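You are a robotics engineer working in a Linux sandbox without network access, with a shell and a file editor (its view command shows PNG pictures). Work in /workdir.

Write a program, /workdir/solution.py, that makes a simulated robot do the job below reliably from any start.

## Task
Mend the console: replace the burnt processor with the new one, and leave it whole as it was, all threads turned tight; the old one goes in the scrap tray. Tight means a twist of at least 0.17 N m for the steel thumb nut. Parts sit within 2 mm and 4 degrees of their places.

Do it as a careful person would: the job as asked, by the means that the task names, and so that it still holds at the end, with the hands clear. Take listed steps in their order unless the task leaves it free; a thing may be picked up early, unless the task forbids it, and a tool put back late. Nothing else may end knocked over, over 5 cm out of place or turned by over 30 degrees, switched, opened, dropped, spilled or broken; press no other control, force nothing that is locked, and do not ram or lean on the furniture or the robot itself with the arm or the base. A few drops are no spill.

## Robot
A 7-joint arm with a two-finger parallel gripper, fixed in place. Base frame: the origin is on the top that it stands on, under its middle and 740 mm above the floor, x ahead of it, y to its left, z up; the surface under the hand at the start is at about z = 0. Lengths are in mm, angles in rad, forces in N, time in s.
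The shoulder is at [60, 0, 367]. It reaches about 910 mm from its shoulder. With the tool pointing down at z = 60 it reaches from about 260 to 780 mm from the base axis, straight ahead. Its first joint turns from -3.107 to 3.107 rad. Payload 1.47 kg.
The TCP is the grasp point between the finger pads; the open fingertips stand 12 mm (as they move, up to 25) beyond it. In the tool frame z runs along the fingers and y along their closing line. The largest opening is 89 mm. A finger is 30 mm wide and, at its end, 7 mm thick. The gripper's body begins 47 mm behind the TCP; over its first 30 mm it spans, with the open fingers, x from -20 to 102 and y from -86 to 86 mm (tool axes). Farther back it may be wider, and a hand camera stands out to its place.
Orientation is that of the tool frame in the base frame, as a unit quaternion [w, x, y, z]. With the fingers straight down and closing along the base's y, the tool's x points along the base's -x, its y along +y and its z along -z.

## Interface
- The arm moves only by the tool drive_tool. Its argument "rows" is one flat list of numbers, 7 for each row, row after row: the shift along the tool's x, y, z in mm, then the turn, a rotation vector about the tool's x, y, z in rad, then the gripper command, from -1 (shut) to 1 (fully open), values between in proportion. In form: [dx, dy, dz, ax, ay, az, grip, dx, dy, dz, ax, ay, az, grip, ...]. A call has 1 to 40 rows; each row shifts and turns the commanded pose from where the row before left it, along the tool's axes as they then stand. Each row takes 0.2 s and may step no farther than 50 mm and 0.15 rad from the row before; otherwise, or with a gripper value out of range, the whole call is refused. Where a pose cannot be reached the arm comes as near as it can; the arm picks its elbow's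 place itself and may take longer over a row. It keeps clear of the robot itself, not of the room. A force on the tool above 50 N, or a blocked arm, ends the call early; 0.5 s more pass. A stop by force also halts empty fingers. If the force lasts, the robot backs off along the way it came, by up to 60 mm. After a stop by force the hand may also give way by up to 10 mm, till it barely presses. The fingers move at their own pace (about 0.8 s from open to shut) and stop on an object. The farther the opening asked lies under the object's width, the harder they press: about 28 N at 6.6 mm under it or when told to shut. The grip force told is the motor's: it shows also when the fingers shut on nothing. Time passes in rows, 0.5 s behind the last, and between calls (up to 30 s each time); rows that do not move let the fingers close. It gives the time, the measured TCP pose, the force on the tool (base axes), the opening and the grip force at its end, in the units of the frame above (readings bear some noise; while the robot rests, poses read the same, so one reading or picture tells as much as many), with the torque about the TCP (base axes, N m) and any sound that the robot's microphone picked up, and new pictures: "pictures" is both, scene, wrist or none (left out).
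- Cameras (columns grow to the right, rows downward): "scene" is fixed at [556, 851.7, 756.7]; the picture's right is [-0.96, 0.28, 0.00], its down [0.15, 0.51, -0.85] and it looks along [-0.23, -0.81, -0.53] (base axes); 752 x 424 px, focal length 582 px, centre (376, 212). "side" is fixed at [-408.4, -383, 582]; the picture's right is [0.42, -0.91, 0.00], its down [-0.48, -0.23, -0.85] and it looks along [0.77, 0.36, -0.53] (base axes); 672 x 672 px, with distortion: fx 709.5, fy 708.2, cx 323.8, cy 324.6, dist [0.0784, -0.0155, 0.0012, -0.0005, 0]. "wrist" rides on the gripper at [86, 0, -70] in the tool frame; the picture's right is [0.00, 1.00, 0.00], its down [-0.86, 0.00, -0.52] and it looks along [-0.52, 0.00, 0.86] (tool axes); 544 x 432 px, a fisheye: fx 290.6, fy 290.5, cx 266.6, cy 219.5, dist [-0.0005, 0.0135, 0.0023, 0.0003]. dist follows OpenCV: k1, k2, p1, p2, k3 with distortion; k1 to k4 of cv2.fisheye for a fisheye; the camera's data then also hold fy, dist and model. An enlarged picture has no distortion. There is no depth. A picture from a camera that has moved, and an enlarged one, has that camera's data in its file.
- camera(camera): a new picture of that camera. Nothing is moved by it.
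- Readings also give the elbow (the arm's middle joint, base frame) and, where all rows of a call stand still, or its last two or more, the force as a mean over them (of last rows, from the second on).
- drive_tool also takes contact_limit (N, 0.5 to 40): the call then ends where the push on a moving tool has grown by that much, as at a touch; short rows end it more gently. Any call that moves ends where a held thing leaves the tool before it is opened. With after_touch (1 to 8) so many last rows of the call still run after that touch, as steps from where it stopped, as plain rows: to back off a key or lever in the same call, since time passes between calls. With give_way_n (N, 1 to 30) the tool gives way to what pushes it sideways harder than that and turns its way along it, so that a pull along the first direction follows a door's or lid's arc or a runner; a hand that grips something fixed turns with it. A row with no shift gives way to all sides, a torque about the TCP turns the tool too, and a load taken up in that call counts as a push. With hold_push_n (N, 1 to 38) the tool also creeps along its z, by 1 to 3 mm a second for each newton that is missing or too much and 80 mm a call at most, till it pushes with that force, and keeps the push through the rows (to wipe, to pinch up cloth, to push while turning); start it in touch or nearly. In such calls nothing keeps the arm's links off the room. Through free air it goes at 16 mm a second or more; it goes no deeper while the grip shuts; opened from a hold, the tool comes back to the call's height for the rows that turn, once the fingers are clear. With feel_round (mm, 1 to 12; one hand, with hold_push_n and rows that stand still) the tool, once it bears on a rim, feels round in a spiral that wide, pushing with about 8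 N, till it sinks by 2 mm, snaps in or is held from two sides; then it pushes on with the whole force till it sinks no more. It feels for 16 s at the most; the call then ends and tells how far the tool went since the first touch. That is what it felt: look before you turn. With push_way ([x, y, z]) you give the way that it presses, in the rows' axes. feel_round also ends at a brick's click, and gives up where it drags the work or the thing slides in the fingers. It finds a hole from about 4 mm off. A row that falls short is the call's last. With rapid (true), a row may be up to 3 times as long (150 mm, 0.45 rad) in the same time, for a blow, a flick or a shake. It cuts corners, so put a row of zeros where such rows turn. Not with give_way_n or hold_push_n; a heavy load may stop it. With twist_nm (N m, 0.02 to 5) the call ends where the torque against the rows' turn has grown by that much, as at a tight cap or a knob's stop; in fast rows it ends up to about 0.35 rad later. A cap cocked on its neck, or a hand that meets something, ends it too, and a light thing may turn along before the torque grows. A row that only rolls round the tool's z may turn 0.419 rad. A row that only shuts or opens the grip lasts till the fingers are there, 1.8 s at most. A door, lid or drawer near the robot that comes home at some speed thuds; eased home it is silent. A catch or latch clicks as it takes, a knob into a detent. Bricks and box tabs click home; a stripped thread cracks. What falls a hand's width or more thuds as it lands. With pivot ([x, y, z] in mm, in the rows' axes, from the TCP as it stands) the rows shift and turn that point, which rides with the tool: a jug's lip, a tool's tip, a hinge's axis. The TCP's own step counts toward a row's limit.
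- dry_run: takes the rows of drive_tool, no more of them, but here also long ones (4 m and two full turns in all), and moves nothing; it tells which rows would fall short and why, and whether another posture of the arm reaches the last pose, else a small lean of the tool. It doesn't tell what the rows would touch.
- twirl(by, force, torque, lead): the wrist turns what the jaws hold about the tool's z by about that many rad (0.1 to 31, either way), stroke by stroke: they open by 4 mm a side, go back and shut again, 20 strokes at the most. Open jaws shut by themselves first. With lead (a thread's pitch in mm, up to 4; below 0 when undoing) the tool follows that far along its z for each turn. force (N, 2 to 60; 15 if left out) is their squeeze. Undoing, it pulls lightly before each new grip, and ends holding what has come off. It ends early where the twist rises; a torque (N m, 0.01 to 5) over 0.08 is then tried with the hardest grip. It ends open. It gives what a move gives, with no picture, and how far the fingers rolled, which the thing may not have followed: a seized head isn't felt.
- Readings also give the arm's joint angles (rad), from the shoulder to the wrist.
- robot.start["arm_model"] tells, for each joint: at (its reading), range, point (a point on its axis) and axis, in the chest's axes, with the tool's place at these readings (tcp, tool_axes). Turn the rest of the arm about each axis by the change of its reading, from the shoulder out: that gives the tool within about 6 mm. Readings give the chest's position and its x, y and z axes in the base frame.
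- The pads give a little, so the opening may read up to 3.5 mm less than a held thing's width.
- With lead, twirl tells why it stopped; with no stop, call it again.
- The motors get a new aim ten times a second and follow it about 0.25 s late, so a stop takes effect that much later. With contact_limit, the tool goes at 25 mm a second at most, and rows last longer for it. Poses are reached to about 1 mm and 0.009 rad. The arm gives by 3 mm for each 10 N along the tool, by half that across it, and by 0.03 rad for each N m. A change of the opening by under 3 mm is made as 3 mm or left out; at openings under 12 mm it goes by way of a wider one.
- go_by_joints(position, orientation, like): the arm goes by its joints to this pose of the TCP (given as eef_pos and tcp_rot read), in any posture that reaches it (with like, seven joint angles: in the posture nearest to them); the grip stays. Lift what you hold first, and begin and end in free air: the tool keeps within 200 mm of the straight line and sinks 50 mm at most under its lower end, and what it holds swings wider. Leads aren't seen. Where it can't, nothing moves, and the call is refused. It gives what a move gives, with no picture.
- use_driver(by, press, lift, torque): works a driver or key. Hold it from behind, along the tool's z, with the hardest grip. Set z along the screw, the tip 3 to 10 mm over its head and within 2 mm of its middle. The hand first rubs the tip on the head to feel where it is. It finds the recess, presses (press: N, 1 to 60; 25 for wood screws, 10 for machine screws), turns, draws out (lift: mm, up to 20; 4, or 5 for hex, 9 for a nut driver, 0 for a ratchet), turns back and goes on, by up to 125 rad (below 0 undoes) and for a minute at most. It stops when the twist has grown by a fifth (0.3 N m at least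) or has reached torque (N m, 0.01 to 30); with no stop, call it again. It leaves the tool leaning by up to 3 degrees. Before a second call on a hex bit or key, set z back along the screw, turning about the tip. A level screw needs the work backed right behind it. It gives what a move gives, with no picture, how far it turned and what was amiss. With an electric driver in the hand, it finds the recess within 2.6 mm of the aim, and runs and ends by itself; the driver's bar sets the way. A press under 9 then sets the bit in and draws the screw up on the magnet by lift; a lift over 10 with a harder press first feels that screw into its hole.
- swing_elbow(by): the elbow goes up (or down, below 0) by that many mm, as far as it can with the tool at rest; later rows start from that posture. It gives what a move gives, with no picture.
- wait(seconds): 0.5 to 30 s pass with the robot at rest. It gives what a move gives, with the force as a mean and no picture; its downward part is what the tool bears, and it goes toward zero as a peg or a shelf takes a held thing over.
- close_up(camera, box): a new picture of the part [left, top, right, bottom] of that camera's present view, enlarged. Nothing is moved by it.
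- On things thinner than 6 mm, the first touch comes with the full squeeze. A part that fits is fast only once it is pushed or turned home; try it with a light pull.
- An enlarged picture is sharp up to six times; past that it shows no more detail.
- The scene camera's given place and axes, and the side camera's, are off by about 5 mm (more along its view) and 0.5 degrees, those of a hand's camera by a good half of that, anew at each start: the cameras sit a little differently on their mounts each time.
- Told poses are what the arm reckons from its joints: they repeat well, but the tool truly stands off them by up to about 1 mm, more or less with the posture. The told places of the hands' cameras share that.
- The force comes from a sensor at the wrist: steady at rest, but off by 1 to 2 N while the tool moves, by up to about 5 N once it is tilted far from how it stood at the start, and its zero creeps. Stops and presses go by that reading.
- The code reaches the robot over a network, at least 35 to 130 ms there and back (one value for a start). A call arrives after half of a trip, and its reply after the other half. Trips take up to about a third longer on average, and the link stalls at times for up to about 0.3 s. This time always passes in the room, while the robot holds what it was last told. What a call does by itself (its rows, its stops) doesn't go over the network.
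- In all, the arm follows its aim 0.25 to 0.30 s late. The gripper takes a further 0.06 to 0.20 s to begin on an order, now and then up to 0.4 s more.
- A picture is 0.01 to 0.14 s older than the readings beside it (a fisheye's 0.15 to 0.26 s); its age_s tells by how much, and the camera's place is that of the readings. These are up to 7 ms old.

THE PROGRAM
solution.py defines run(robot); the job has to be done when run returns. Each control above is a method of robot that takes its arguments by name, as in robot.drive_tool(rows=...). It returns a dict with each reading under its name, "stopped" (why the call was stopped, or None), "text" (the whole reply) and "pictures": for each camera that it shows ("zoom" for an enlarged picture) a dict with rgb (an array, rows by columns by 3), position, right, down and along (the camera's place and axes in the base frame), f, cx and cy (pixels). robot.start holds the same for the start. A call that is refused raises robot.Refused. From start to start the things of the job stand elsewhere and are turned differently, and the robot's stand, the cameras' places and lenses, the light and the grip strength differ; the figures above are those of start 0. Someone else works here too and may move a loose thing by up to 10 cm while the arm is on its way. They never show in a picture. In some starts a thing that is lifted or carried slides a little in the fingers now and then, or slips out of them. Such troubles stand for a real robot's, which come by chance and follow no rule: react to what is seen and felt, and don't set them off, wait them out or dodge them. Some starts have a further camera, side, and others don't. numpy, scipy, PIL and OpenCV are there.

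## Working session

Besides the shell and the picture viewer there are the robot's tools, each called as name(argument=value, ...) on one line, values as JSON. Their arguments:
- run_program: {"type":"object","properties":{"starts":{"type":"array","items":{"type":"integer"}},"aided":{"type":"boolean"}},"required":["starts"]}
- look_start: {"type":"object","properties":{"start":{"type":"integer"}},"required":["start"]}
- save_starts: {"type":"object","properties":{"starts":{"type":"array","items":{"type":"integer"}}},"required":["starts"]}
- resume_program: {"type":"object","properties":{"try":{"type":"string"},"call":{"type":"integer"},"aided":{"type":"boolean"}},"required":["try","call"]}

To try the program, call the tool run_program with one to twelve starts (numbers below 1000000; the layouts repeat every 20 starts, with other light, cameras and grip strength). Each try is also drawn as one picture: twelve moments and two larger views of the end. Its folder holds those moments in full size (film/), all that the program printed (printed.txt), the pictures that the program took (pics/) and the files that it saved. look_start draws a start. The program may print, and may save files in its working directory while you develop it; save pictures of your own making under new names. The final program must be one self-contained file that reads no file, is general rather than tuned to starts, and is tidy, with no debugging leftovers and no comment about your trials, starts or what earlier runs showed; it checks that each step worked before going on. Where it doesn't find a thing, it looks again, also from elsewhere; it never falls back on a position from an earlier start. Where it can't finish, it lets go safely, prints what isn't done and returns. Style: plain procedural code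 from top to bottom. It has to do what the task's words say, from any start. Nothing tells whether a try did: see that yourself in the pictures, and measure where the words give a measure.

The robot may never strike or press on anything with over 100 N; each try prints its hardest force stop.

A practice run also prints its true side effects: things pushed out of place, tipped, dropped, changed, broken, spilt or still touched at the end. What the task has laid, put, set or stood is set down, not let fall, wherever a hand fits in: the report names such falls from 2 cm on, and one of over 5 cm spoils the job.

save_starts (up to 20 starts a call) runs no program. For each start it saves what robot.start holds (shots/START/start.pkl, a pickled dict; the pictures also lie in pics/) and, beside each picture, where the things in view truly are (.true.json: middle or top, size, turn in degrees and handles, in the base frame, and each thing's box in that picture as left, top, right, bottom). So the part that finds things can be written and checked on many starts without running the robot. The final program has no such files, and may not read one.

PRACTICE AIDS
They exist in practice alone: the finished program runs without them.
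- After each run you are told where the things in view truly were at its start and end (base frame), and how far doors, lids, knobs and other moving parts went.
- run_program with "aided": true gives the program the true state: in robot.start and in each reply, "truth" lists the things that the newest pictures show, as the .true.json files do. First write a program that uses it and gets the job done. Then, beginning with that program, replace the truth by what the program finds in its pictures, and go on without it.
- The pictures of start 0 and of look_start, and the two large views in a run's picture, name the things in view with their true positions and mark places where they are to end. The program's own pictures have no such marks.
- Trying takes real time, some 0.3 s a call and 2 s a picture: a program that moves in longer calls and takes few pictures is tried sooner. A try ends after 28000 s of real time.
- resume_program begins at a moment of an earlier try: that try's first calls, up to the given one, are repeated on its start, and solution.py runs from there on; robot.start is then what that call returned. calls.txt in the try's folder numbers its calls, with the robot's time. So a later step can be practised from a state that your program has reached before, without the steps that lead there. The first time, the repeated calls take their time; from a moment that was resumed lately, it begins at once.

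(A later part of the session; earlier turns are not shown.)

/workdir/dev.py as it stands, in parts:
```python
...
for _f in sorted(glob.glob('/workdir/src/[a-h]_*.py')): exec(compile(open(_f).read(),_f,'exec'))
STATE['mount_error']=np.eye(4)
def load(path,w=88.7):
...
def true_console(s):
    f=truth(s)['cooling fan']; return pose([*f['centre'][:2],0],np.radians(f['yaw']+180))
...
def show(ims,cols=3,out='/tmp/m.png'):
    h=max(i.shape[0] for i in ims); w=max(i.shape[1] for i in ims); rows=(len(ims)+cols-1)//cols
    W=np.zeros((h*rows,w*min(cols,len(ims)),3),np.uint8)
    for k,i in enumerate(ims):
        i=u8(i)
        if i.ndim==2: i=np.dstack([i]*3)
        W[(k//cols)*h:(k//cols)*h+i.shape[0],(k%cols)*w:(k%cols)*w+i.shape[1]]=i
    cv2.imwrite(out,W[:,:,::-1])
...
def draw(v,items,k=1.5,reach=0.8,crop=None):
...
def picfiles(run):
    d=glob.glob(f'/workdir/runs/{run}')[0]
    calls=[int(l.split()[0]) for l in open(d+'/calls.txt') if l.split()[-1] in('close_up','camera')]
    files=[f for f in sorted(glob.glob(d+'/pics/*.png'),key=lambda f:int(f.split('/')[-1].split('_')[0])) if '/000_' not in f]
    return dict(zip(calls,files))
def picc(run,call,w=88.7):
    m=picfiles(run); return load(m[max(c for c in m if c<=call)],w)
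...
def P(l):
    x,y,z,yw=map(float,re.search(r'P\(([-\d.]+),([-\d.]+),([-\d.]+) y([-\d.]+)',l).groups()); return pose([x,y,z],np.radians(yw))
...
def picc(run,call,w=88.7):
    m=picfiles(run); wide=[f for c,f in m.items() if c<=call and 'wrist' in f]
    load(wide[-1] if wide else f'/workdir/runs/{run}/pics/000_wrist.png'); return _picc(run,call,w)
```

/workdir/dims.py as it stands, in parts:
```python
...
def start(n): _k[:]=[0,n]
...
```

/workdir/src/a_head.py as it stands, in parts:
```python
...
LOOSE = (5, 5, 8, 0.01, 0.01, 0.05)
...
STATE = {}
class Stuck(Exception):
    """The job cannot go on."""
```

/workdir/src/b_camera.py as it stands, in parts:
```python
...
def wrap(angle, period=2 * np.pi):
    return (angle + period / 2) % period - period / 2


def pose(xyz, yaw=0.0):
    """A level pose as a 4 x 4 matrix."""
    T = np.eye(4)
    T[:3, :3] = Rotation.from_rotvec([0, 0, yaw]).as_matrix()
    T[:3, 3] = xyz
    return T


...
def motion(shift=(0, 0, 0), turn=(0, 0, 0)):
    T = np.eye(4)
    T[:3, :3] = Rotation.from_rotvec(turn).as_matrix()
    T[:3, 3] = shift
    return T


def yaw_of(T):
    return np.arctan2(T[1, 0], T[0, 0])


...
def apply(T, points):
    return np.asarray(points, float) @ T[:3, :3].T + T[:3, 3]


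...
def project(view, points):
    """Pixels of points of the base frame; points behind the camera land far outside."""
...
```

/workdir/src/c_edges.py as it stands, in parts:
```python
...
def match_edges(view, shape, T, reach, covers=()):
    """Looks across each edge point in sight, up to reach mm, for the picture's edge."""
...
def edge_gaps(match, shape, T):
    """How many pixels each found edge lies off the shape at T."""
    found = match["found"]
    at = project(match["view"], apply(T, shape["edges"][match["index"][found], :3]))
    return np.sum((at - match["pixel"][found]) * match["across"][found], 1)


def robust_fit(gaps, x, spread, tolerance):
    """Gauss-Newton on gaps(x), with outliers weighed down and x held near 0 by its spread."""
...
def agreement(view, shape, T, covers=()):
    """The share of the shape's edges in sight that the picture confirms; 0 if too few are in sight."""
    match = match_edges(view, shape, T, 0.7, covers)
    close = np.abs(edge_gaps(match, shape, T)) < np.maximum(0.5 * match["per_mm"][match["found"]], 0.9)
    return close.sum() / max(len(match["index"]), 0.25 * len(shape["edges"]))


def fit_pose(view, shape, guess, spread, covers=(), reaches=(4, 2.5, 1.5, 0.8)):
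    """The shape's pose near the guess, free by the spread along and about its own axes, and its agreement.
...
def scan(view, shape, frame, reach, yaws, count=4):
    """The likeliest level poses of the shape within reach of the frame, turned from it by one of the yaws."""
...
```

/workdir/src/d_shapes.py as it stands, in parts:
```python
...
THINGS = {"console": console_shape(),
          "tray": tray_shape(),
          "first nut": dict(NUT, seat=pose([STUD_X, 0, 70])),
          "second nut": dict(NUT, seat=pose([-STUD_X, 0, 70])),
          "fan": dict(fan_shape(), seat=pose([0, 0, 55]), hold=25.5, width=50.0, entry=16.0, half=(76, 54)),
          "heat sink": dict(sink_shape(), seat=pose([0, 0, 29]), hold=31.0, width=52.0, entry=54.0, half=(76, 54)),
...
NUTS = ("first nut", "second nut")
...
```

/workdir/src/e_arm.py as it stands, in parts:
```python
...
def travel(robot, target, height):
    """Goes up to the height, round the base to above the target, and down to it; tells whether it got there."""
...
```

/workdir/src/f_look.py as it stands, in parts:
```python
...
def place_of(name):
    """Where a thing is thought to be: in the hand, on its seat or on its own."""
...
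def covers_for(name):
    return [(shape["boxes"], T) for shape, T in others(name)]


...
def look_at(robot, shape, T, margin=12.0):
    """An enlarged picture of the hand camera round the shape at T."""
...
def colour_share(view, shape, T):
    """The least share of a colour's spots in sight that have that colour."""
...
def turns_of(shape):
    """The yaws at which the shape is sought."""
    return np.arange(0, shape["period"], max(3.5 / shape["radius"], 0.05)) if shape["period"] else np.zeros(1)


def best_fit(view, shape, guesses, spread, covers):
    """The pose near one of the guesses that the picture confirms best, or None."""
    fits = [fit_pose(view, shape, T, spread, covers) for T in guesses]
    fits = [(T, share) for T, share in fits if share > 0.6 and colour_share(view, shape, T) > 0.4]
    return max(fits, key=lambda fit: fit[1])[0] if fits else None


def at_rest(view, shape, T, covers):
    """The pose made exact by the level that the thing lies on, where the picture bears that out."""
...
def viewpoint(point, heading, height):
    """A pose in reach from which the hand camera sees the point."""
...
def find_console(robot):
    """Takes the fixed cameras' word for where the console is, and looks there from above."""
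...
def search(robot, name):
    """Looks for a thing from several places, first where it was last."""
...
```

run_program(starts=[20,21,22,23,24,25,26,27,28,29], aided=true)

```text
start 20: the program ran to its end; ended at 58 s after 28 calls; force stops 0; side effects: none; picture: runs/010_start20/film.png
truly, at the start (base frame, mm): new processor middle [380.0, 86.0, 15.0], turned -135.0 degrees; heat sink middle [321.0, -137.0, 47.0], turned -135.0 degrees; cooling fan middle [321.0, -137.0, 62.0], turned -135.0 degrees; steel thumb nut middle [361.0, -98.0, 76.0], turned -135.0 degrees; steel thumb nut middle [281.0, -177.0, 76.0], turned -135.0 degrees; scrap tray top [137.0, -309.0, 4.0], turned 47.0 degrees; memory card middle [97.0, -424.0, 37.0], turned -135.0 degrees; sound card middle [65.0, -456.0, 37.0], turned -135.0 degrees; processor card middle [33.0, -487.0, 37.0], turned -135.0 degrees; scrap tray middle [137.0, -309.0, 11.0], turned -133.0 degrees; video card middle [-52.0, -388.0, 37.0], turned -135.0 degrees; leaflet middle [489.0, -317.0, 133.0], turned -133.0 degrees; open console middle [331.0, -147.0, 42.0], turned -135.0 degrees; leaflet middle [47.0, -768.0, 133.0], turned -135.0 degrees
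truly, at the end (base frame, mm): new processor middle [380.0, 86.0, 15.0], turned -135.0 degrees; heat sink middle [321.0, -137.0, 47.0], turned -135.0 degrees; cooling fan middle [321.0, -137.0, 62.0], turned -135.0 degrees; steel thumb nut middle [361.0, -98.0, 76.0], turned -135.0 degrees; steel thumb nut middle [281.0, -177.0, 76.0], turned -135.0 degrees; scrap tray top [137.0, -309.0, 4.0], turned 47.0 degrees; open console middle [331.0, -147.0, 42.0], turned -135.0 degrees; red patch lead middle [549.0, 183.0, 3.0]; red plug middle [614.0, 94.0, 6.0], turned 45.0 degrees; red plug middle [639.0, 118.0, 6.0], turned 45.0 degrees; blue patch lead middle [598.0, 233.0, 3.0]; leaflet middle [489.0, -317.0, 133.0], turned -133.0 degrees
Stopped: short. Not done: take off first nut, take off second nut, take off fan, take off heat sink, scrap burnt processor, put on new processor, put on heat sink, put on fan, screw on first nut, screw on second nut, tighten first nut, scrap burnt processor
t 57.6 calls 28

start 21: the program ran to its end; ended at 57 s after 29 calls; force stops 0; side effects: none; picture: runs/010_start21/film.png
truly, at the start (base frame, mm): new processor middle [730.0, -208.0, 15.0], turned -180.0 degrees; heat sink middle [530.0, -324.0, 47.0], turned 180.0 degrees; cooling fan middle [530.0, -324.0, 62.0], turned -180.0 degrees; steel thumb nut middle [586.0, -324.0, 76.0], turned -180.0 degrees; steel thumb nut middle [474.0, -324.0, 76.0], turned -180.0 degrees; scrap tray top [315.0, -254.0, 4.0], turned 32.0 degrees; scrap tray middle [315.0, -254.0, 11.0], turned -148.0 degrees; open console middle [530.0, -338.0, 42.0], turned -180.0 degrees
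truly, at the end (base frame, mm): new processor middle [730.0, -208.0, 15.0], turned -180.0 degrees; heat sink middle [530.0, -324.0, 47.0], turned 180.0 degrees; cooling fan middle [530.0, -324.0, 62.0], turned -180.0 degrees; steel thumb nut middle [586.0, -324.0, 76.0], turned -180.0 degrees; steel thumb nut middle [474.0, -324.0, 76.0], turned -180.0 degrees; scrap tray top [315.0, -254.0, 4.0], turned 32.0 degrees; open console middle [530.0, -338.0, 42.0], turned -180.0 degrees; scrap tray middle [315.0, -254.0, 11.0], turned -148.0 degrees
Stopped: short. Not done: take off first nut, take off second nut, take off fan, take off heat sink, scrap burnt processor, put on new processor, put on heat sink, put on fan, screw on first nut, screw on second nut, tighten first nut, scrap burnt processor
t 56.8 calls 29

start 22: the program ran to its end; ended at 48 s after 28 calls; force stops 0; side effects: none; picture: runs/010_start22/film.png
truly, at the start (base frame, mm): new processor middle [208.0, 630.0, 15.0], turned -90.0 degrees; heat sink middle [324.0, 430.0, 47.0], turned -90.0 degrees; cooling fan middle [324.0, 430.0, 62.0], turned -90.0 degrees; steel thumb nut middle [324.0, 486.0, 76.0], turned -90.0 degrees; steel thumb nut middle [324.0, 374.0, 76.0], turned -90.0 degrees; scrap tray top [452.0, 194.0, 4.0], turned 92.0 degrees; open console middle [338.0, 430.0, 42.0], turned -90.0 degrees; memory card middle [368.0, 69.0, 37.0], turned -90.0 degrees; scrap tray middle [452.0, 194.0, 11.0], turned -88.0 degrees; sound card middle [368.0, 24.0, 37.0], turned -90.0 degrees; video card middle [238.0, -11.0, 37.0], turned -90.0 degrees; leaflet middle [553.0, 476.0, 133.0], turned -95.0 degrees; processor card middle [368.0, -21.0, 37.0],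 turned -90.0 degrees
truly, at the end (base frame, mm): new processor middle [208.0, 630.0, 15.0], turned -90.0 degrees; heat sink middle [324.0, 430.0, 47.0], turned -90.0 degrees; cooling fan middle [324.0, 430.0, 62.0], turned -90.0 degrees; steel thumb nut middle [324.0, 486.0, 76.0], turned -90.0 degrees; steel thumb nut middle [324.0, 374.0, 76.0], turned -90.0 degrees; scrap tray top [452.0, 194.0, 4.0], turned 92.0 degrees; open console middle [338.0, 430.0, 42.0], turned -90.0 degrees
Stopped: short. Not done: take off first nut, take off second nut, take off fan, take off heat sink, scrap burnt processor, put on new processor, put on heat sink, put on fan, screw on first nut, screw on second nut, tighten first nut, scrap burnt processor
t 48.0 calls 28

start 23: the program ran to its end; ended at 80 s after 47 calls; force stops 0; side effects: none; picture: runs/010_start23/film.png
truly, at the start (base frame, mm): new processor middle [416.0, 122.0, 15.0], turned -135.0 degrees; heat sink middle [356.0, -102.0, 47.0], turned -135.0 degrees; cooling fan middle [356.0, -102.0, 62.0], turned -135.0 degrees; steel thumb nut middle [396.0, -62.0, 76.0], turned -135.0 degrees; steel thumb nut middle [317.0, -141.0, 76.0], turned -135.0 degrees; burnt processor middle [356.0, -102.0, 24.0], turned -135.0 degrees; scrap tray top [226.0, -249.0, 4.0], turned 17.0 degrees; red patch lead middle [585.0, 219.0, 3.0]; open console middle [366.0, -112.0, 42.0], turned -135.0 degrees; red plug middle [650.0, 129.0, 6.0], turned 45.0 degrees
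truly, at the end (base frame, mm): new processor middle [416.0, 122.0, 15.0], turned -135.0 degrees; heat sink middle [356.0, -102.0, 47.0], turned -135.0 degrees; cooling fan middle [356.0, -102.0, 62.0], turned -135.0 degrees; steel thumb nut middle [396.0, -62.0, 76.0], turned -135.0 degrees; steel thumb nut middle [317.0, -141.0, 76.0], turned -135.0 degrees; burnt processor middle [356.0, -102.0, 24.0], turned -135.0 degrees; scrap tray top [226.0, -249.0, 4.0], turned 17.0 degrees; open console middle [366.0, -112.0, 42.0], turned -135.0 degrees; leaflet middle [522.0, -288.0, 133.0], turned -134.0 degrees; scrap tray middle [226.0, -249.0, 11.0], turned -163.0 degrees; memory card middle [132.0, -388.0, 37.0], turned -135.0 degrees; red plug middle [650.0, 129.0, 6.0], turned 45.0 degrees
Stopped: the hand camera could not be calibrated. Not done: take off first nut, take off second nut, take off fan, take off heat sink, scrap burnt processor, put on new processor, put on heat sink, put on fan, screw on first nut, screw on second nut, tighten first nut, scrap burnt processor
t 80.2 calls 47

start 24: the program ran to its end; ended at 56 s after 29 calls; force stops 0; side effects: none; picture: runs/010_start24/film.png
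truly, at the start (base frame, mm): new processor middle [663.0, 369.0, 15.0], turned -135.0 degrees; heat sink middle [604.0, 146.0, 47.0], turned -135.0 degrees; cooling fan middle [604.0, 146.0, 62.0], turned -135.0 degrees; steel thumb nut middle [644.0, 185.0, 76.0], turned -135.0 degrees; steel thumb nut middle [564.0, 106.0, 76.0], turned -135.0 degrees; scrap tray top [460.0, 38.0, 4.0], turned 42.0 degrees; sound card middle [348.0, -173.0, 37.0], turned -135.0 degrees; memory card middle [380.0, -141.0, 37.0], turned -135.0 degrees; processor card middle [316.0, -205.0, 37.0], turned -135.0 degrees; video card middle [231.0, -106.0, 37.0], turned -135.0 degrees; leaflet middle [330.0, -486.0, 133.0], turned -135.0 degrees; leaflet middle [704.0, -106.0, 133.0], turned -134.0 degrees; scrap tray middle [460.0, 38.0, 11.0], turned -138.0 degrees; guide comb middle [108.0, -250.0, 18.0], turned -135.0 degrees
truly, at the end (base frame, mm): new processor middle [663.0, 369.0, 15.0], turned -135.0 degrees; heat sink middle [604.0, 146.0, 47.0], turned -135.0 degrees; cooling fan middle [604.0, 146.0, 62.0], turned -135.0 degrees; steel thumb nut middle [644.0, 185.0, 76.0], turned -135.0 degrees; steel thumb nut middle [564.0, 106.0, 76.0], turned -135.0 degrees; scrap tray top [460.0, 38.0, 4.0], turned 42.0 degrees; open console middle [614.0, 136.0, 42.0], turned -135.0 degrees; scrap tray middle [460.0, 38.0, 11.0], turned -138.0 degrees
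Stopped: short. Not done: take off first nut, take off second nut, take off fan, take off heat sink, scrap burnt processor, put on new processor, put on heat sink, put on fan, screw on first nut, screw on second nut, tighten first nut, scrap burnt processor
t 55.4 calls 29

start 25: the program ran to its end; ended at 57 s after 29 calls; force stops 0; side effects: none; picture: runs/010_start25/film.png
truly, at the start (base frame, mm): new processor middle [380.0, 86.0, 15.0], turned -135.0 degrees; heat sink middle [321.0, -137.0, 47.0], turned -135.0 degrees; cooling fan middle [321.0, -137.0, 62.0], turned -135.0 degrees; steel thumb nut middle [361.0, -98.0, 76.0], turned -135.0 degrees; steel thumb nut middle [281.0, -177.0, 76.0], turned -135.0 degrees; burnt processor middle [321.0, -137.0, 24.0], turned -135.0 degrees; scrap tray top [137.0, -253.0, 4.0], turned 41.0 degrees; leaflet middle [508.0, -277.0, 133.0], turned -129.0 degrees; open console middle [331.0, -147.0, 42.0], turned -135.0 degrees; scrap tray middle [137.0, -253.0, 11.0], turned -139.0 degrees; memory card middle [97.0, -424.0, 37.0], turned -135.0 degrees; sound card middle [65.0, -456.0, 37.0], turned -135.0 degrees
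truly, at the end (base frame, mm): new processor middle [380.0, 86.0, 15.0], turned -135.0 degrees; heat sink middle [321.0, -137.0, 47.0], turned -135.0 degrees; cooling fan middle [321.0, -137.0, 62.0], turned -135.0 degrees; steel thumb nut middle [361.0, -98.0, 76.0], turned -135.0 degrees; steel thumb nut middle [281.0, -177.0, 76.0], turned -135.0 degrees; burnt processor middle [321.0, -137.0, 24.0], turned -135.0 degrees; scrap tray top [137.0, -253.0, 4.0], turned 41.0 degrees; open console middle [331.0, -147.0, 42.0], turned -135.0 degrees; red patch lead middle [549.0, 183.0, 3.0]; red plug middle [614.0, 94.0, 6.0], turned 45.0 degrees; leaflet middle [508.0, -277.0, 133.0], turned -129.0 degrees; red plug middle [639.0, 118.0, 6.0], turned 45.0 degrees; blue patch lead middle [598.0, 233.0, 3.0]
Stopped: short. Not done: take off first nut, take off second nut, take off fan, take off heat sink, scrap burnt processor, put on new processor, put on heat sink, put on fan, screw on first nut, screw on second nut, tighten first nut, scrap burnt processor
t 56.9 calls 29

start 26: the program ran to its end; ended at 59 s after 29 calls; force stops 0; side effects: none; picture: runs/010_start26/film.png
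truly, at the start (base frame, mm): new processor middle [734.0, 440.0, 15.0], turned -135.0 degrees; heat sink middle [675.0, 216.0, 47.0], turned -135.0 degrees; cooling fan middle [675.0, 216.0, 62.0], turned -135.0 degrees; steel thumb nut middle [714.0, 256.0, 76.0], turned -135.0 degrees; steel thumb nut middle [635.0, 177.0, 76.0], turned -135.0 degrees; scrap tray top [453.0, 108.0, 4.0], turned 49.0 degrees; memory card middle [450.0, -70.0, 37.0], turned -135.0 degrees; scrap tray middle [453.0, 108.0, 11.0], turned -131.0 degrees; sound card middle [418.0, -102.0, 37.0], turned -135.0 degrees; video card middle [302.0, -35.0, 37.0], turned -135.0 degrees; processor card middle [387.0, -134.0, 37.0], turned -135.0 degrees; leaflet middle [773.0, 9.0, 133.0], turned -133.0 degrees; open console middle [685.0, 206.0, 42.0], turned -135.0 degrees
truly, at the end (base frame, mm): new processor middle [734.0, 440.0, 15.0], turned -135.0 degrees; heat sink middle [675.0, 216.0, 47.0], turned -135.0 degrees; cooling fan middle [675.0, 216.0, 62.0], turned -135.0 degrees; steel thumb nut middle [714.0, 256.0, 76.0], turned -135.0 degrees; steel thumb nut middle [635.0, 177.0, 76.0], turned -135.0 degrees; scrap tray top [453.0, 108.0, 4.0], turned 49.0 degrees; open console middle [685.0, 206.0, 42.0], turned -135.0 degrees; scrap tray middle [453.0, 108.0, 11.0], turned -131.0 degrees
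Stopped: short. Not done: take off first nut, take off second nut, take off fan, take off heat sink, scrap burnt processor, put on new processor, put on heat sink, put on fan, screw on first nut, screw on second nut, tighten first nut, scrap burnt processor
t 59.3 calls 29

start 27: the program ran to its end; ended at 81 s after 47 calls; force stops 0; side effects: none; picture: runs/010_start27/film.png
truly, at the start (base frame, mm): new processor middle [208.0, 630.0, 15.0], turned -90.0 degrees; heat sink middle [324.0, 430.0, 47.0], turned -90.0 degrees; cooling fan middle [324.0, 430.0, 62.0], turned -90.0 degrees; steel thumb nut middle [324.0, 486.0, 76.0], turned -90.0 degrees; steel thumb nut middle [324.0, 374.0, 76.0], turned -90.0 degrees; scrap tray top [297.0, 210.0, 4.0], turned 66.0 degrees; memory card middle [368.0, 69.0, 37.0], turned -90.0 degrees; sound card middle [368.0, 24.0, 37.0], turned -90.0 degrees; processor card middle [368.0, -21.0, 37.0], turned -90.0 degrees; leaflet middle [535.0, 340.0, 133.0], turned -90.0 degrees; video card middle [238.0, -11.0, 37.0], turned -90.0 degrees; scrap tray middle [297.0, 210.0, 11.0], turned -114.0 degrees; leaflet middle [577.0, -210.0, 133.0], turned -90.0 degrees
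truly, at the end (base frame, mm): new processor middle [208.0, 630.0, 15.0], turned -90.0 degrees; heat sink middle [324.0, 430.0, 47.0], turned -90.0 degrees; cooling fan middle [324.0, 430.0, 62.0], turned -90.0 degrees; steel thumb nut middle [324.0, 486.0, 76.0], turned -90.0 degrees; steel thumb nut middle [324.0, 374.0, 76.0], turned -90.0 degrees; scrap tray top [297.0, 210.0, 4.0], turned 66.0 degrees; open console middle [338.0, 430.0, 42.0], turned -90.0 degrees; leaflet middle [535.0, 340.0, 133.0], turned -90.0 degrees; scrap tray middle [297.0, 210.0, 11.0], turned -114.0 degrees; memory card middle [368.0, 69.0, 37.0], turned -90.0 degrees; red plug middle [368.0, 801.0, 6.0], turned 90.0 degrees
Stopped: the hand camera could not be calibrated. Not done: take off first nut, take off second nut, take off fan, take off heat sink, scrap burnt processor, put on new processor, put on heat sink, put on fan, screw on first nut, screw on second nut, tighten first nut, scrap burnt processor
t 80.6 calls 47

start 28: the program ran to its end; ended at 56 s after 28 calls; force stops 0; side effects: none; picture: runs/010_start28/film.png
truly, at the start (base frame, mm): new processor middle [310.0, 86.0, 15.0], turned -135.0 degrees; heat sink middle [250.0, -137.0, 47.0], turned -135.0 degrees; cooling fan middle [250.0, -137.0, 62.0], turned -135.0 degrees; steel thumb nut middle [290.0, -98.0, 76.0], turned -135.0 degrees; steel thumb nut middle [211.0, -177.0, 76.0], turned -135.0 degrees; scrap tray top [99.0, -274.0, 4.0], turned 17.0 degrees; leaflet middle [445.0, -283.0, 133.0], turned -136.0 degrees; open console middle [260.0, -147.0, 42.0], turned -135.0 degrees
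truly, at the end (base frame, mm): new processor middle [310.0, 86.0, 15.0], turned -135.0 degrees; heat sink middle [250.0, -137.0, 47.0], turned -135.0 degrees; cooling fan middle [250.0, -137.0, 62.0], turned -135.0 degrees; steel thumb nut middle [290.0, -98.0, 76.0], turned -135.0 degrees; steel thumb nut middle [211.0, -177.0, 76.0], turned -135.0 degrees; scrap tray top [99.0, -274.0, 4.0], turned 17.0 degrees; red patch lead middle [479.0, 183.0, 3.0]; red plug middle [544.0, 94.0, 6.0], turned 45.0 degrees; open console middle [260.0, -147.0, 42.0], turned -135.0 degrees; red plug middle [568.0, 118.0, 6.0], turned 45.0 degrees; blue patch lead middle [528.0, 233.0, 3.0]; blue plug middle [593.0, 143.0, 6.0], turned 45.0 degrees; blue plug middle [617.0, 167.0, 6.0], turned 45.0 degrees; leaflet middle [445.0, -283.0, 133.0], turned -136.0 degrees
Stopped: short. Not done: take off first nut, take off second nut, take off fan, take off heat sink, scrap burnt processor, put on new processor, put on heat sink, put on fan, screw on first nut, screw on second nut, tighten first nut, scrap burnt processor
t 56.0 calls 28

start 29: the program ran to its end; ended at 80 s after 43 calls; force stops 0; side effects: none; picture: runs/010_start29/film.png
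truly, at the start (base frame, mm): new processor middle [734.0, 440.0, 15.0], turned -135.0 degrees; heat sink middle [675.0, 216.0, 47.0], turned -135.0 degrees; cooling fan middle [675.0, 216.0, 62.0], turned -135.0 degrees; steel thumb nut middle [714.0, 256.0, 76.0], turned -135.0 degrees; steel thumb nut middle [635.0, 177.0, 76.0], turned -135.0 degrees; scrap tray top [465.0, 107.0, 4.0], turned 58.0 degrees; memory card middle [450.0, -70.0, 37.0], turned -135.0 degrees; sound card middle [418.0, -102.0, 37.0], turned -135.0 degrees; processor card middle [387.0, -134.0, 37.0], turned -135.0 degrees; video card middle [302.0, -35.0, 37.0], turned -135.0 degrees; scrap tray middle [465.0, 107.0, 11.0], turned -122.0 degrees; leaflet middle [401.0, -415.0, 133.0], turned -135.0 degrees
truly, at the end (base frame, mm): new processor middle [734.0, 440.0, 15.0], turned -135.0 degrees; heat sink middle [675.0, 216.0, 47.0], turned -135.0 degrees; cooling fan middle [675.0, 216.0, 62.0], turned -135.0 degrees; steel thumb nut middle [714.0, 256.0, 76.0], turned -135.0 degrees; steel thumb nut middle [635.0, 177.0, 76.0], turned -135.0 degrees; scrap tray top [465.0, 107.0, 4.0], turned 58.0 degrees; open console middle [685.0, 206.0, 42.0], turned -135.0 degrees; scrap tray middle [465.0, 107.0, 11.0], turned -122.0 degrees
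Stopped: short. Not done: take off first nut, take off second nut, take off fan, take off heat sink, scrap burnt processor, put on new processor, put on heat sink, put on fan, screw on first nut, screw on second nut, tighten first nut, scrap burnt processor
t 80.0 calls 43
```

```bash
cd /workdir; for s in 23 27 29; do cut -c1-170 runs/010_start$s/log.txt | head -8; done; grep -h "< calibrate" runs/010_*/log.txt | cut -c1-150; cat > /tmp/a.py <<'E'
exec(open('/workdir/dev.py').read())
ims=[]
for s in (23,27,29):
    r=f'010_start{s}'; m=picfiles(r); C=true_console(s)
    for c in list(m)[1:5]:
        v=picc(r,c)
        T,q=fit_pose(v,THINGS['console'],C,(5,5,3,.01,.01,.03),reaches=(7,5,3,2,1,.8))
        print(s,c,round(q,2),np.round((np.linalg.inv(C)@T)[:3,3],1))
        ims.append(draw(v,[(THINGS['console'],T)],.65))
show(ims,4)
E
python3 /tmp/a.py
```

```text
   0    0.0 > find_console 
   2   13.3 .! go_by_joints {} [348.5, -99.2, 349.4] w88.7 F[-0.2, 0.1, -0.1] j[-0.2 -1. ] 
   4   14.4 < find_console  = P(354.3,-99.3,0.0 y45.1 t0.0) 
   4   14.4 > calibrate 
  18   36.8 .< sight console P(355.7,-99.2,0.0 y45.1 t0.0) = P(354.6,-99.0,1.2 y45.0 t0.1) q[0.9]
  32   57.4 .< sight console P(356.1,-98.9,1.2 y45.0 t0.0) = P(354.7,-99.0,1.6 y45.0 t0.1) q[0.91]
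  46   78.4 .< sight console P(355.8,-98.5,1.6 y45.1 t0.0) = P(354.8,-98.8,1.6 y45.1 t0.1) q[0.91]
  46   78.4 > withdraw 
   0    0.0 > find_console 
   2   14.6 .! go_by_joints {} [327.3, 427.9, 350.2] w88.8 F[-0.1, 0.3, 0.1] j[ 0.  -0.6] 
   4   15.6 < find_console  = P(321.0,429.6,0.0 y90.0 t0.0) 
   4   15.6 > calibrate 
  18   37.9 .< sight console P(321.8,430.5,0.0 y90.0 t0.0) = P(321.4,430.2,0.2 y90.0 t0.1) q[0.87]
  32   58.4 .< sight console P(321.5,431.0,0.2 y90.0 t0.0) = P(321.3,430.2,0.2 y90.0 t0.1) q[0.89]
  46   79.0 .< sight console P(322.0,430.4,0.2 y90.0 t0.0) = P(321.4,430.1,0.1 y90.0 t0.1) q[0.89]
  46   79.0 > withdraw 
   0    0.0 > find_console 
   2   18.3 .! go_by_joints {} [671.7, 218.1, 349.5] w88.8 F[-0.2, 0.2, -0.2] j[ 0.  -0.4] 
   4   19.3 < find_console  = P(674.9,220.1,0.0 y45.1 t0.0) 
   4   19.3 > calibrate 
  18   43.0 .< sight console P(674.9,218.9,0.0 y45.1 t0.0) = P(674.3,219.1,-2.4 y45.1 t0.3) q[0.88]
  30   61.2 < calibrate  = None [ 2.09 -1.04 -0.42] [-7.6  2.5 -0.6] P(675.5,216.6,-2.4 y45.2 t0.0) T[675.0, 216.0, 62.0]y-135.0t0
  30   61.2 > survey 
  35   68.8 ..< sight new processor P(736.8,443.1,3.0 y45.2 t0.0) = P(736.4,442.1,0.0 y45.1 t0.0) q[0.89, 0.68, 0.71, 0.66, 0.94, 0.99]
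  15   35.5 < calibrate  = None [ 2.2   1.63 -4.45] [-3.  -0.3 -0.2] P(320.7,-136.2,0.0 y44.9 t0.0) T[321.0, -137.0, 62.0]y-135.0t0
  16   39.6 < calibrate  = None [-2.55  5.7  -4.71] [ 5.7 -2.2  1.9] P(527.9,-323.8,0.0 y-0.1 t0.0) T[530.0, -324.0, 62.0]y-180.0t0
  15   31.4 < calibrate  = None [ 1.39  1.44 -1.15] [-2.8  0.1 -0.8] P(324.2,431.2,0.0 y90.2 t0.0) T[324.0, 430.0, 62.0]y-90.0t0
  16   37.4 < calibrate  = None [-0.89 -1.05 -2.96] [-5.1 -1.7 -0.2] P(605.1,146.1,0.0 y45.1 t0.0) T[604.0, 146.0, 62.0]y-135.0t0
  16   36.4 < calibrate  = None [-0.55  0.26  8.07] [ 0.3  0.9 -1. ] P(321.4,-136.0,0.0 y45.2 t0.0) T[321.0, -137.0, 62.0]y-135.0t0
  16   40.9 < calibrate  = None [-0.53  0.88  3.44] [-3.8 -3.2  2.5] P(674.1,216.5,0.0 y45.0 t0.0) T[675.0, 216.0, 62.0]y-135.0t0
  15   32.1 < calibrate  = None [ 0.66 -0.18 -3.63] [ 3.2 -2.4  3.4] P(251.2,-137.2,0.0 y44.8 t0.0) T[250.0, -137.0, 62.0]y-135.0t0
  30   61.2 < calibrate  = None [ 2.09 -1.04 -0.42] [-7.6  2.5 -0.6] P(675.5,216.6,-2.4 y45.2 t0.0) T[675.0, 216.0, 62.0]y-135.0t0
23 7 0.77 [0.9 3.1 1.5]
23 10 0.75 [ 3.8 -1.6  1.7]
23 13 0.83 [-1.4  2.3  1.5]
23 16 0.81 [1.2 3.1 1.4]
27 7 0.75 [0.1 2.7 0.2]
27 10 0.73 [ 1.6 -2.7  0.2]
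27 13 0.83 [-2.7  2.4  0.5]
27 16 0.77 [0.2 2.6 0.2]
29 7 0.77 [ 1.9  2.7 -3. ]
29 10 0.74 [ 2.9 -1.6 -2.8]
29 13 0.84 [-0.8  2.2 -2.9]
29 16 0.8 [ 1.5  2.7 -3. ]
```

View /tmp/m.png

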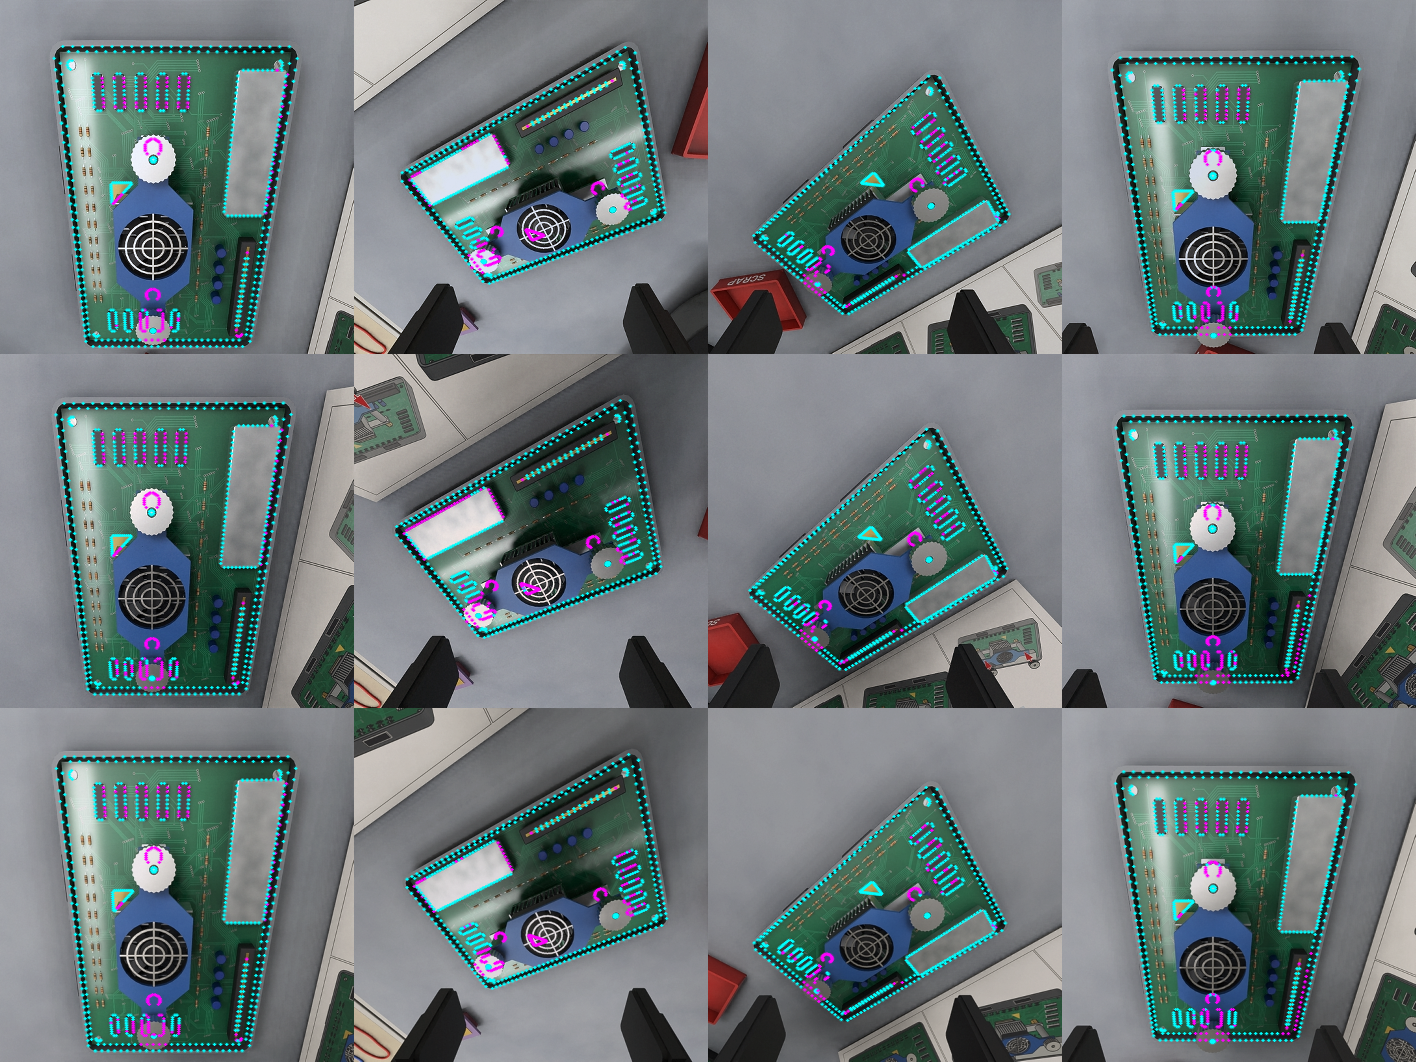

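```bash
cd /workdir && cat > /tmp/a.py <<'E'
exec(open('/workdir/dev.py').read())
for s in range(20,30):
    r=f'010_start{s}'; m=picfiles(r)
    L=open(f'runs/{r}/log.txt').read().split('\n'); l=[x for x in L if '< find_console' in x][0]; n0=int(l.split()[0]); console=P(l)
    views=[picc(r,c) for c in m if c>n0][:4]
    STATE.update(places={'console':console},seated={"fan", "heat sink", "burnt processor", *NUTS},held=None)
    STATE["places"].update({name: place_of(name) for name in STATE["seated"]})
    parts = [(name, np.linalg.inv(console) @ place_of(name)) for name in ("console", "fan", *NUTS)]
    x = np.zeros(9)
    def placed(x):
        STATE["mount_error"] = motion(x[:3], x[3:6])
        return console @ pose([x[6], x[7], 0], x[8])
    for reach in (7, 5, 3, 2, 1, 0.8):
        STATE["places"]["console"] = placed(x)
        matches = [(match_edges(view, THINGS[name], place_of(name), reach, covers_for(name)), THINGS[name], seat) for view in views for name, seat in parts]
        x = robust_fit(lambda x: np.concatenate([edge_gaps(match, shape, placed(x) @ seat) for match, shape, seat in matches]), x, (3, 3, 3, 0.006, 0.006, 0.006, 6, 6, 0.03), 0.3)
    C=STATE["places"]["console"] = placed(x)
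    fits=[fit_pose(v,THINGS['console'],C,(1,1,1,.003,.003,.005),covers_for('console')) for v in views]
    print(s,np.round(x[:3],1),np.round(x[3:6]*1000),[round(float(agreement(v,THINGS['console'],C,covers_for('console'))),2) for v in views],[round(float(q),2) for T,q in fits],[np.round((np.linalg.inv(C)@T)[:3,3],1).tolist() for T,q in fits])
E
python3 /tmp/a.py
```

```text
20 [ 2.2  1.6 -4.4] [-3. -0. -0.] [0.87, 0.91, 0.95, 0.92] [0.88, 0.9, 0.93, 0.93] [[-0.0, 0.0, 0.2], [-0.0, -0.1, -0.0], [0.2, -0.0, -0.1], [0.0, 0.1, -0.2]]
21 [-2.6  5.7 -4.7] [ 6. -2.  2.] [0.83, 0.85, 0.9, 0.9] [0.84, 0.85, 0.91, 0.9] [[-0.0, 0.0, 0.2], [0.0, -0.2, -0.2], [0.2, 0.3, 0.1], [-0.0, 0.1, 0.0]]
22 [ 1.4  1.4 -1.1] [-3.  0. -1.] [0.86, 0.86, 0.9, 0.88] [0.86, 0.87, 0.92, 0.87] [[0.1, 0.0, 0.2], [0.1, -0.0, 0.1], [0.1, 0.1, -0.2], [-0.2, -0.0, -0.0]]
23 [ 0.8 -0.5  1. ] [ 3.  1. -0.] [0.87, 0.06, 0.59, 0.9] [0.88, 0.87, 0.92, 0.92] [[-0.0, 0.0, 0.1], [1.0, -3.9, 0.2], [-2.0, 0.1, 0.1], [0.0, 0.0, 0.0]]
24 [-0.9 -1.1 -3. ] [-5. -2. -0.] [0.84, 0.85, 0.93, 0.86] [0.84, 0.88, 0.93, 0.87] [[0.0, 0.1, 0.1], [0.1, 0.0, -0.0], [0.1, 0.0, -0.2], [-0.1, -0.1, 0.1]]
25 [-0.5  0.3  8.1] [ 0.  1. -1.] [0.87, 0.88, 0.86, 0.91] [0.87, 0.88, 0.92, 0.91] [[0.4, 0.0, -0.1], [0.0, 0.1, 0.0], [-0.0, -0.2, 0.2], [-0.0, -0.1, 0.1]]
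26 [-0.5  0.9  3.4] [-4. -3.  2.] [0.83, 0.84, 0.92, 0.84] [0.83, 0.87, 0.92, 0.88] [[-0.0, 0.0, -0.0], [0.1, -0.0, 0.0], [0.1, 0.2, 0.1], [0.2, -0.1, 0.1]]
27 [-0.   0.2  0.1] [2. 2. 0.] [0.84, 0.19, 0.57, 0.86] [0.85, 0.25, 0.57, 0.87] [[-0.0, -0.0, -0.0], [0.6, -0.1, 0.1], [0.1, 0.1, 0.2], [-0.0, 0.0, 0.1]]
28 [ 0.7 -0.2 -3.6] [ 3. -2.  3.] [0.91, 0.76, 0.84, 0.92] [0.91, 0.77, 0.82, 0.92] [[-0.0, -0.0, 0.0], [-0.1, -0.0, -0.1], [0.0, -0.2, -0.1], [-0.0, 0.0, -0.0]]
29 [ 0.4 -0.5 -3.2] [-7.  1.  0.] [0.86, 0.22, 0.58, 0.89] [0.86, 0.85, 0.92, 0.89] [[-0.0, -0.0, 0.0], [0.2, -3.9, 0.2], [-2.0, 0.2, 0.2], [0.1, 0.0, -0.0]]
```

```bash
cd /workdir && cat > ed.py <<'E'
def sub(f,a,b):
    f='/workdir/src/'+f if '/' not in f and not f.startswith('dbg') else f
    s=open(f).read(); assert s.count(a)==1,(f,a,s.count(a)); open(f,'w').write(s.replace(a,b))
def func(f,name,new):
    """replace top-level function `name` in src/f by text `new` ('' deletes)"""
    import re
    f='/workdir/src/'+f; s=open(f).read()
    m=re.search(r'^def '+name+r'\(.*?(?=^(?:def |# |[A-Z_]+ = )|\Z)',s,re.S|re.M); assert m,name
    tail='' if m.end()==len(s) else '\n\n'
    open(f,'w').write(s[:m.start()]+(new.strip('\n')+'\n'+tail if new else '')+s[m.end():])
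E
python3 - <<'E'
exec(open('/workdir/ed.py').read())
func('f_look.py','sight','''
def find_in(view, name, guess, reach, spread=LOOSE):
    """The pose of a thing that the picture shows within reach of the guess, or None."""
    shape, covers = THINGS[name], covers_for(name)
    T, share = fit_pose(view, shape, guess, spread, covers)
    if share < 0.8 or shape["keyed"] or colour_share(view, shape, T) < 0.4:
        yaws = np.linspace(-0.4, 0.4, 21) if name == "console" else wrap(turns_of(shape), shape["period"] or 1)
        guesses = [T, *scan(view, shape, guess, reach, yaws, 3)]
        quarters = [pose([0, 0, 0], k * np.pi / 2) for k in range(4 if shape["keyed"] else 1)]
        T = best_fit(view, shape, [T @ quarter for T in guesses for quarter in quarters], spread, covers)
    return T if T is None or name == "console" else at_rest(view, shape, T, covers)


def sight(robot, name, guess, reach, spread=LOOSE):
    """Looks from where the hand is for a thing within reach of the guess; gives its pose or None."""
    return find_in(look_at(robot, THINGS[name], guess, reach), name, guess, reach, spread)
''')
func('f_look.py','calibrate','''
def fit_mount(views):
    """Fits the hand camera's error and the console's place to the views; tells whether they all agree."""
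    console = place_of("console")
    seen = [find_in(view, "console", console, 20, (5, 5, 5, 0.01, 0.01, 0.03)) for view in views]
    if any(T is None for T in seen):
        return False
    parts = [(name, np.linalg.inv(console) @ place_of(name)) for name in ("console", "fan", *NUTS)]

    def placed(x):
        STATE["mount_error"] = motion(x[:3], x[3:6])
        STATE["places"]["console"] = console @ pose([x[6], x[7], 0], x[8])
        return place_of("console")

    def gaps(x):
        return np.concatenate([edge_gaps(match, shape, placed(x) @ seat) for match, shape, seat in matches])

    x = np.zeros(9)
    for tolerance, reach in ((10, 1.5), (1, 1.5), (0.3, 1), (0.3, 0.8)):
        matches = [(match_edges(view, THINGS[name], T @ seat, reach, covers_for(name)), THINGS[name], seat)
                   for view, T in zip(views, seen) for name, seat in parts]
        x = robust_fit(gaps, x, (3, 3, 4, 0.006, 0.006, 0.006, 6, 6, 0.03), tolerance)
        seen = [placed(x)] * len(views)
    return all(agreement(view, THINGS["console"], placed(x), covers_for("console")) > 0.6 for view in views)


def calibrate(robot):
    """Finds how the hand camera sits on its mount, from views of the console with the hand turned several ways."""
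    for attempt in range(3):
        console, views = place_of("console"), []
        for height, turn in ((230, 0.0), (160, -2.0), (160, 0.9), (160, 0.0)):
            travel(robot, viewpoint(console[:3, 3], yaw_of(console) + turn + 0.2 * attempt, height), height)
            views.append(look_at(robot, THINGS["console"], console))
        if fit_mount(views):
            return
        STATE["mount_error"] = np.eye(4)
        STATE["places"]["console"] = find_console(robot)
    raise Stuck("the hand camera could not be calibrated")
''')
E
cat > /tmp/a.py <<'E'
exec(open('/workdir/dev.py').read())
for r in sorted(x.split('/')[-1] for x in glob.glob('/workdir/runs/0[01][890]_*')):
    m=picfiles(r)
    L=open(f'runs/{r}/log.txt').read().split('\n'); l=[x for x in L if '< find_console' in x][0]; n0=int(l.split()[0]); console=P(l)
    views=[picc(r,c) for c in m if c>n0][:4]
    STATE.update(places={'console':console},seated={"fan", "heat sink", "burnt processor", *NUTS},held=None,mount_error=np.eye(4))
    STATE["places"].update({name: place_of(name) for name in STATE["seated"]})
    t=time.time(); ok=fit_mount(views); C=place_of('console'); E=STATE['mount_error']
    print(r,ok,np.round(E[:3,3],1),np.round(Rotation.from_matrix(E[:3,:3]).as_rotvec()*1000),[round(float(agreement(v,THINGS['console'],C,covers_for('console'))),2) for v in views],round(time.time()-t,1))
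E
python3 /tmp/a.py
```

```text
008_start0 False [0. 0. 0.] [0. 0. 0.] [0.89, 0.07, 0.11, 0.87] 1.4
008_start18 False [0. 0. 0.] [0. 0. 0.] [0.51, 0.08, 0.1, 0.41] 1.3
008_start5 False [0. 0. 0.] [0. 0. 0.] [0.47, 0.14, 0.26, 0.42] 1.3
008_start6 True [ 0.1 -0.9 -1. ] [-5.  6. -1.] [0.87, 0.86, 0.93, 0.89] 1.1
008_start8 False [0. 0. 0.] [0. 0. 0.] [0.34, 0.12, 0.22, 0.33] 2.0
008_start9 False [0. 0. 0.] [0. 0. 0.] [0.47, 0.15, 0.11, 0.33] 1.4
009_start0 False [0. 0. 0.] [0. 0. 0.] [0.84, 0.07, 0.1, 0.88] 1.3
009_start18 False [0. 0. 0.] [0. 0. 0.] [0.38, 0.07, 0.13, 0.38] 1.4
009_start6 True [ 0.2 -0.9 -0.9] [-5.  5.  3.] [0.86, 0.85, 0.94, 0.89] 1.0
009_start8 False [0. 0. 0.] [0. 0. 0.] [0.32, 0.17, 0.07, 0.33] 1.9
010_start20 False [0. 0. 0.] [0. 0. 0.] [0.23, 0.03, 0.2, 0.18] 1.3
010_start21 False [0. 0. 0.] [0. 0. 0.] [0.22, 0.13, 0.08, 0.21] 2.0
010_start22 True [ 1.4  1.4 -1.1] [-3.  0. -1.] [0.86, 0.86, 0.9, 0.88] 1.1
010_start23 False [0. 0. 0.] [0. 0. 0.] [0.68, 0.11, 0.06, 0.49] 1.4
010_start24 False [0. 0. 0.] [0. 0. 0.] [0.38, 0.06, 0.45, 0.28] 1.3
010_start25 False [0. 0. 0.] [0. 0. 0.] [0.23, 0.06, 0.18, 0.28] 1.4
010_start26 False [0. 0. 0.] [0. 0. 0.] [0.33, 0.21, 0.04, 0.19] 1.5
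010_start27 True [2.8 1.2 0.8] [ 2.  2. -0.] [0.85, 0.86, 0.9, 0.87] 2.2
010_start28 False [0. 0. 0.] [0. 0. 0.] [0.32, 0.19, 0.16, 0.24] 1.8
010_start29 True [ 2.4  0.4 -2.5] [-7.  1. -1.] [0.85, 0.87, 0.93, 0.89] 2.1
```

```bash
cd /workdir && cat > /tmp/a.py <<'E'
exec(open('/workdir/dev.py').read())
for r in ('009_start0','010_start20','010_start21','010_start25','010_start28'):
    m=picfiles(r)
    L=open(f'runs/{r}/log.txt').read().split('\n'); l=[x for x in L if '< find_console' in x][0]; n0=int(l.split()[0]); console=P(l)
    views=[picc(r,c) for c in [c for c in m if c>n0][:4]]
    STATE.update(places={'console':console},seated={"fan", "heat sink", "burnt processor", *NUTS},held=None,mount_error=np.eye(4))
    STATE["places"].update({name: place_of(name) for name in STATE["seated"]})
    sh=THINGS['console']
    for v in views:
        T,q=fit_pose(v,sh,console,(5,5,5,.01,.01,.03),covers_for('console'))
        g=scan(v,sh,console,20,np.linspace(-.4,.4,21),3)
        px=project(v,apply(T,sh['colours'][0][1])).astype(int).clip(0,543)
        print(r,round(q,2),round(colour_share(v,sh,T),2),[(np.round((np.linalg.inv(console)@G)[:2,3]).tolist(),round(float(fit_pose(v,sh,G,(5,5,5,.01,.01,.03),covers_for('console'))[1]),2)) for G in g],np.round(cv2.cvtColor(v['rgb']/255,cv2.COLOR_RGB2HSV)[px[:,1],px[:,0],0]).astype(int).tolist())
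E
python3 /tmp/a.py
```

```text
009_start0 0.86 0.67 [([-0.0, 0.0], 0.86), ([-12.0, 0.0], 0.49), ([3.0, -7.0], 0.23)] [149, 150, 144, 145, 146, 151, 150, 154, 149, 154, 149, 160]
009_start0 0.82 0.17 [([3.0, 3.0], 0.83), ([-8.0, -5.0], 0.19), ([2.0, -4.0], 0.24)] [153, 150, 146, 12, 148, 147, 148, 220, 148, 167, 151, 282]
009_start0 0.94 0.58 [([2.0, -2.0], 0.94), ([9.0, -2.0], 0.55), ([-12.0, -2.0], 0.45)] [360, 151, 184, 148, 217, 150, 27, 149, 37, 149, 149, 150]
009_start0 0.91 0.92 [([-0.0, 0.0], 0.91), ([-12.0, 0.0], 0.51), ([3.0, -7.0], 0.24)] [151, 149, 138, 116, 147, 148, 151, 146, 152, 149, 151, 150]
010_start20 0.88 0.67 [([-1.0, 0.0], 0.88), ([2.0, -7.0], 0.21), ([3.0, 3.0], 0.29)] [148, 146, 133, 125, 132, 132, 145, 144, 139, 149, 146, 154]
010_start20 0.88 0.25 [([4.0, -8.0], 0.38), ([-1.0, -7.0], 0.4), ([2.0, -12.0], 0.21)] [133, 147, 149, 28, 129, 147, 142, 220, 135, 150, 144, 229]
010_start20 0.93 0.67 [([-3.0, 1.0], 0.93), ([1.0, 2.0], 0.93), ([-2.0, -3.0], 0.93)] [204, 146, 168, 140, 218, 141, 46, 143, 47, 148, 148, 149]
010_start20 0.92 0.75 [([-1.0, 1.0], 0.92), ([3.0, 2.0], 0.27), ([-0.0, -7.0], 0.25)] [147, 145, 125, 120, 141, 140, 148, 138, 137, 140, 147, 143]
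010_start21 0.84 0.67 [([-0.0, 0.0], 0.84), ([5.0, 0.0], 0.6), ([1.0, -6.0], 0.36)] [150, 148, 138, 140, 146, 143, 151, 140, 143, 138, 146, 143]
010_start21 0.42 0.17 [([-9.0, -2.0], 0.29), ([-2.0, -2.0], 0.31), ([-8.0, 7.0], 0.21)] [140, 146, 142, 39, 134, 67, 148, 220, 153, 150, 148, 284]
010_start21 0.29 0.58 [([7.0, 7.0], 0.45), ([2.0, 7.0], 0.44), ([2.0, 2.0], 0.89)] [36, 149, 146, 149, 217, 90, 151, 124, 42, 117, 149, 151]
010_start21 0.89 0.92 [([1.0, 3.0], 0.43), ([5.0, 2.0], 0.38), ([6.0, -2.0], 0.36)] [148, 148, 119, 138, 139, 145, 148, 144, 146, 144, 148, 146]
010_start25 0.87 0.67 [([-4.0, 0.0], 0.87), ([1.0, -0.0], 0.87), ([2.0, -7.0], 0.23)] [150, 146, 135, 143, 147, 136, 151, 138, 149, 122, 147, 101]
010_start25 0.84 0.25 [([-10.0, -3.0], 0.58), ([0.0, -5.0], 0.23), ([-20.0, -9.0], 0.12)] [143, 149, 136, 44, 144, 148, 149, 218, 145, 124, 147, 32]
010_start25 0.86 0.58 [([1.0, -2.0], 0.43), ([-8.0, -2.0], 0.29), ([0.0, -13.0], 0.31)] [193, 148, 207, 148, 218, 147, 42, 148, 47, 148, 148, 148]
010_start25 0.91 0.92 [([-1.0, 1.0], 0.91), ([-2.0, -3.0], 0.56), ([2.0, -2.0], 0.6)] [150, 147, 130, 117, 143, 144, 151, 147, 148, 148, 149, 149]
010_start28 0.9 0.92 [([1.0, 0.0], 0.9), ([-11.0, 0.0], 0.52), ([14.0, 0.0], 0.46)] [153, 153, 130, 143, 151, 153, 151, 152, 152, 153, 150, 153]
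010_start28 0.55 0.17 [([5.0, 2.0], 0.77), ([4.0, -7.0], 0.21), ([-2.0, 2.0], 0.53)] [171, 153, 166, 213, 163, 156, 79, 221, 40, 35, 157, 357]
010_start28 0.81 0.08 [([4.0, 15.0], 0.36), ([-1.0, 8.0], 0.22), ([4.0, 8.0], 0.25)] [165, 314, 172, 143, 187, 220, 155, 208, 170, 3, 161, 4]
010_start28 0.92 0.92 [([2.0, 0.0], 0.92), ([6.0, 1.0], 0.67), ([-9.0, 0.0], 0.54)] [153, 152, 118, 103, 152, 149, 151, 156, 147, 157, 150, 154]
```

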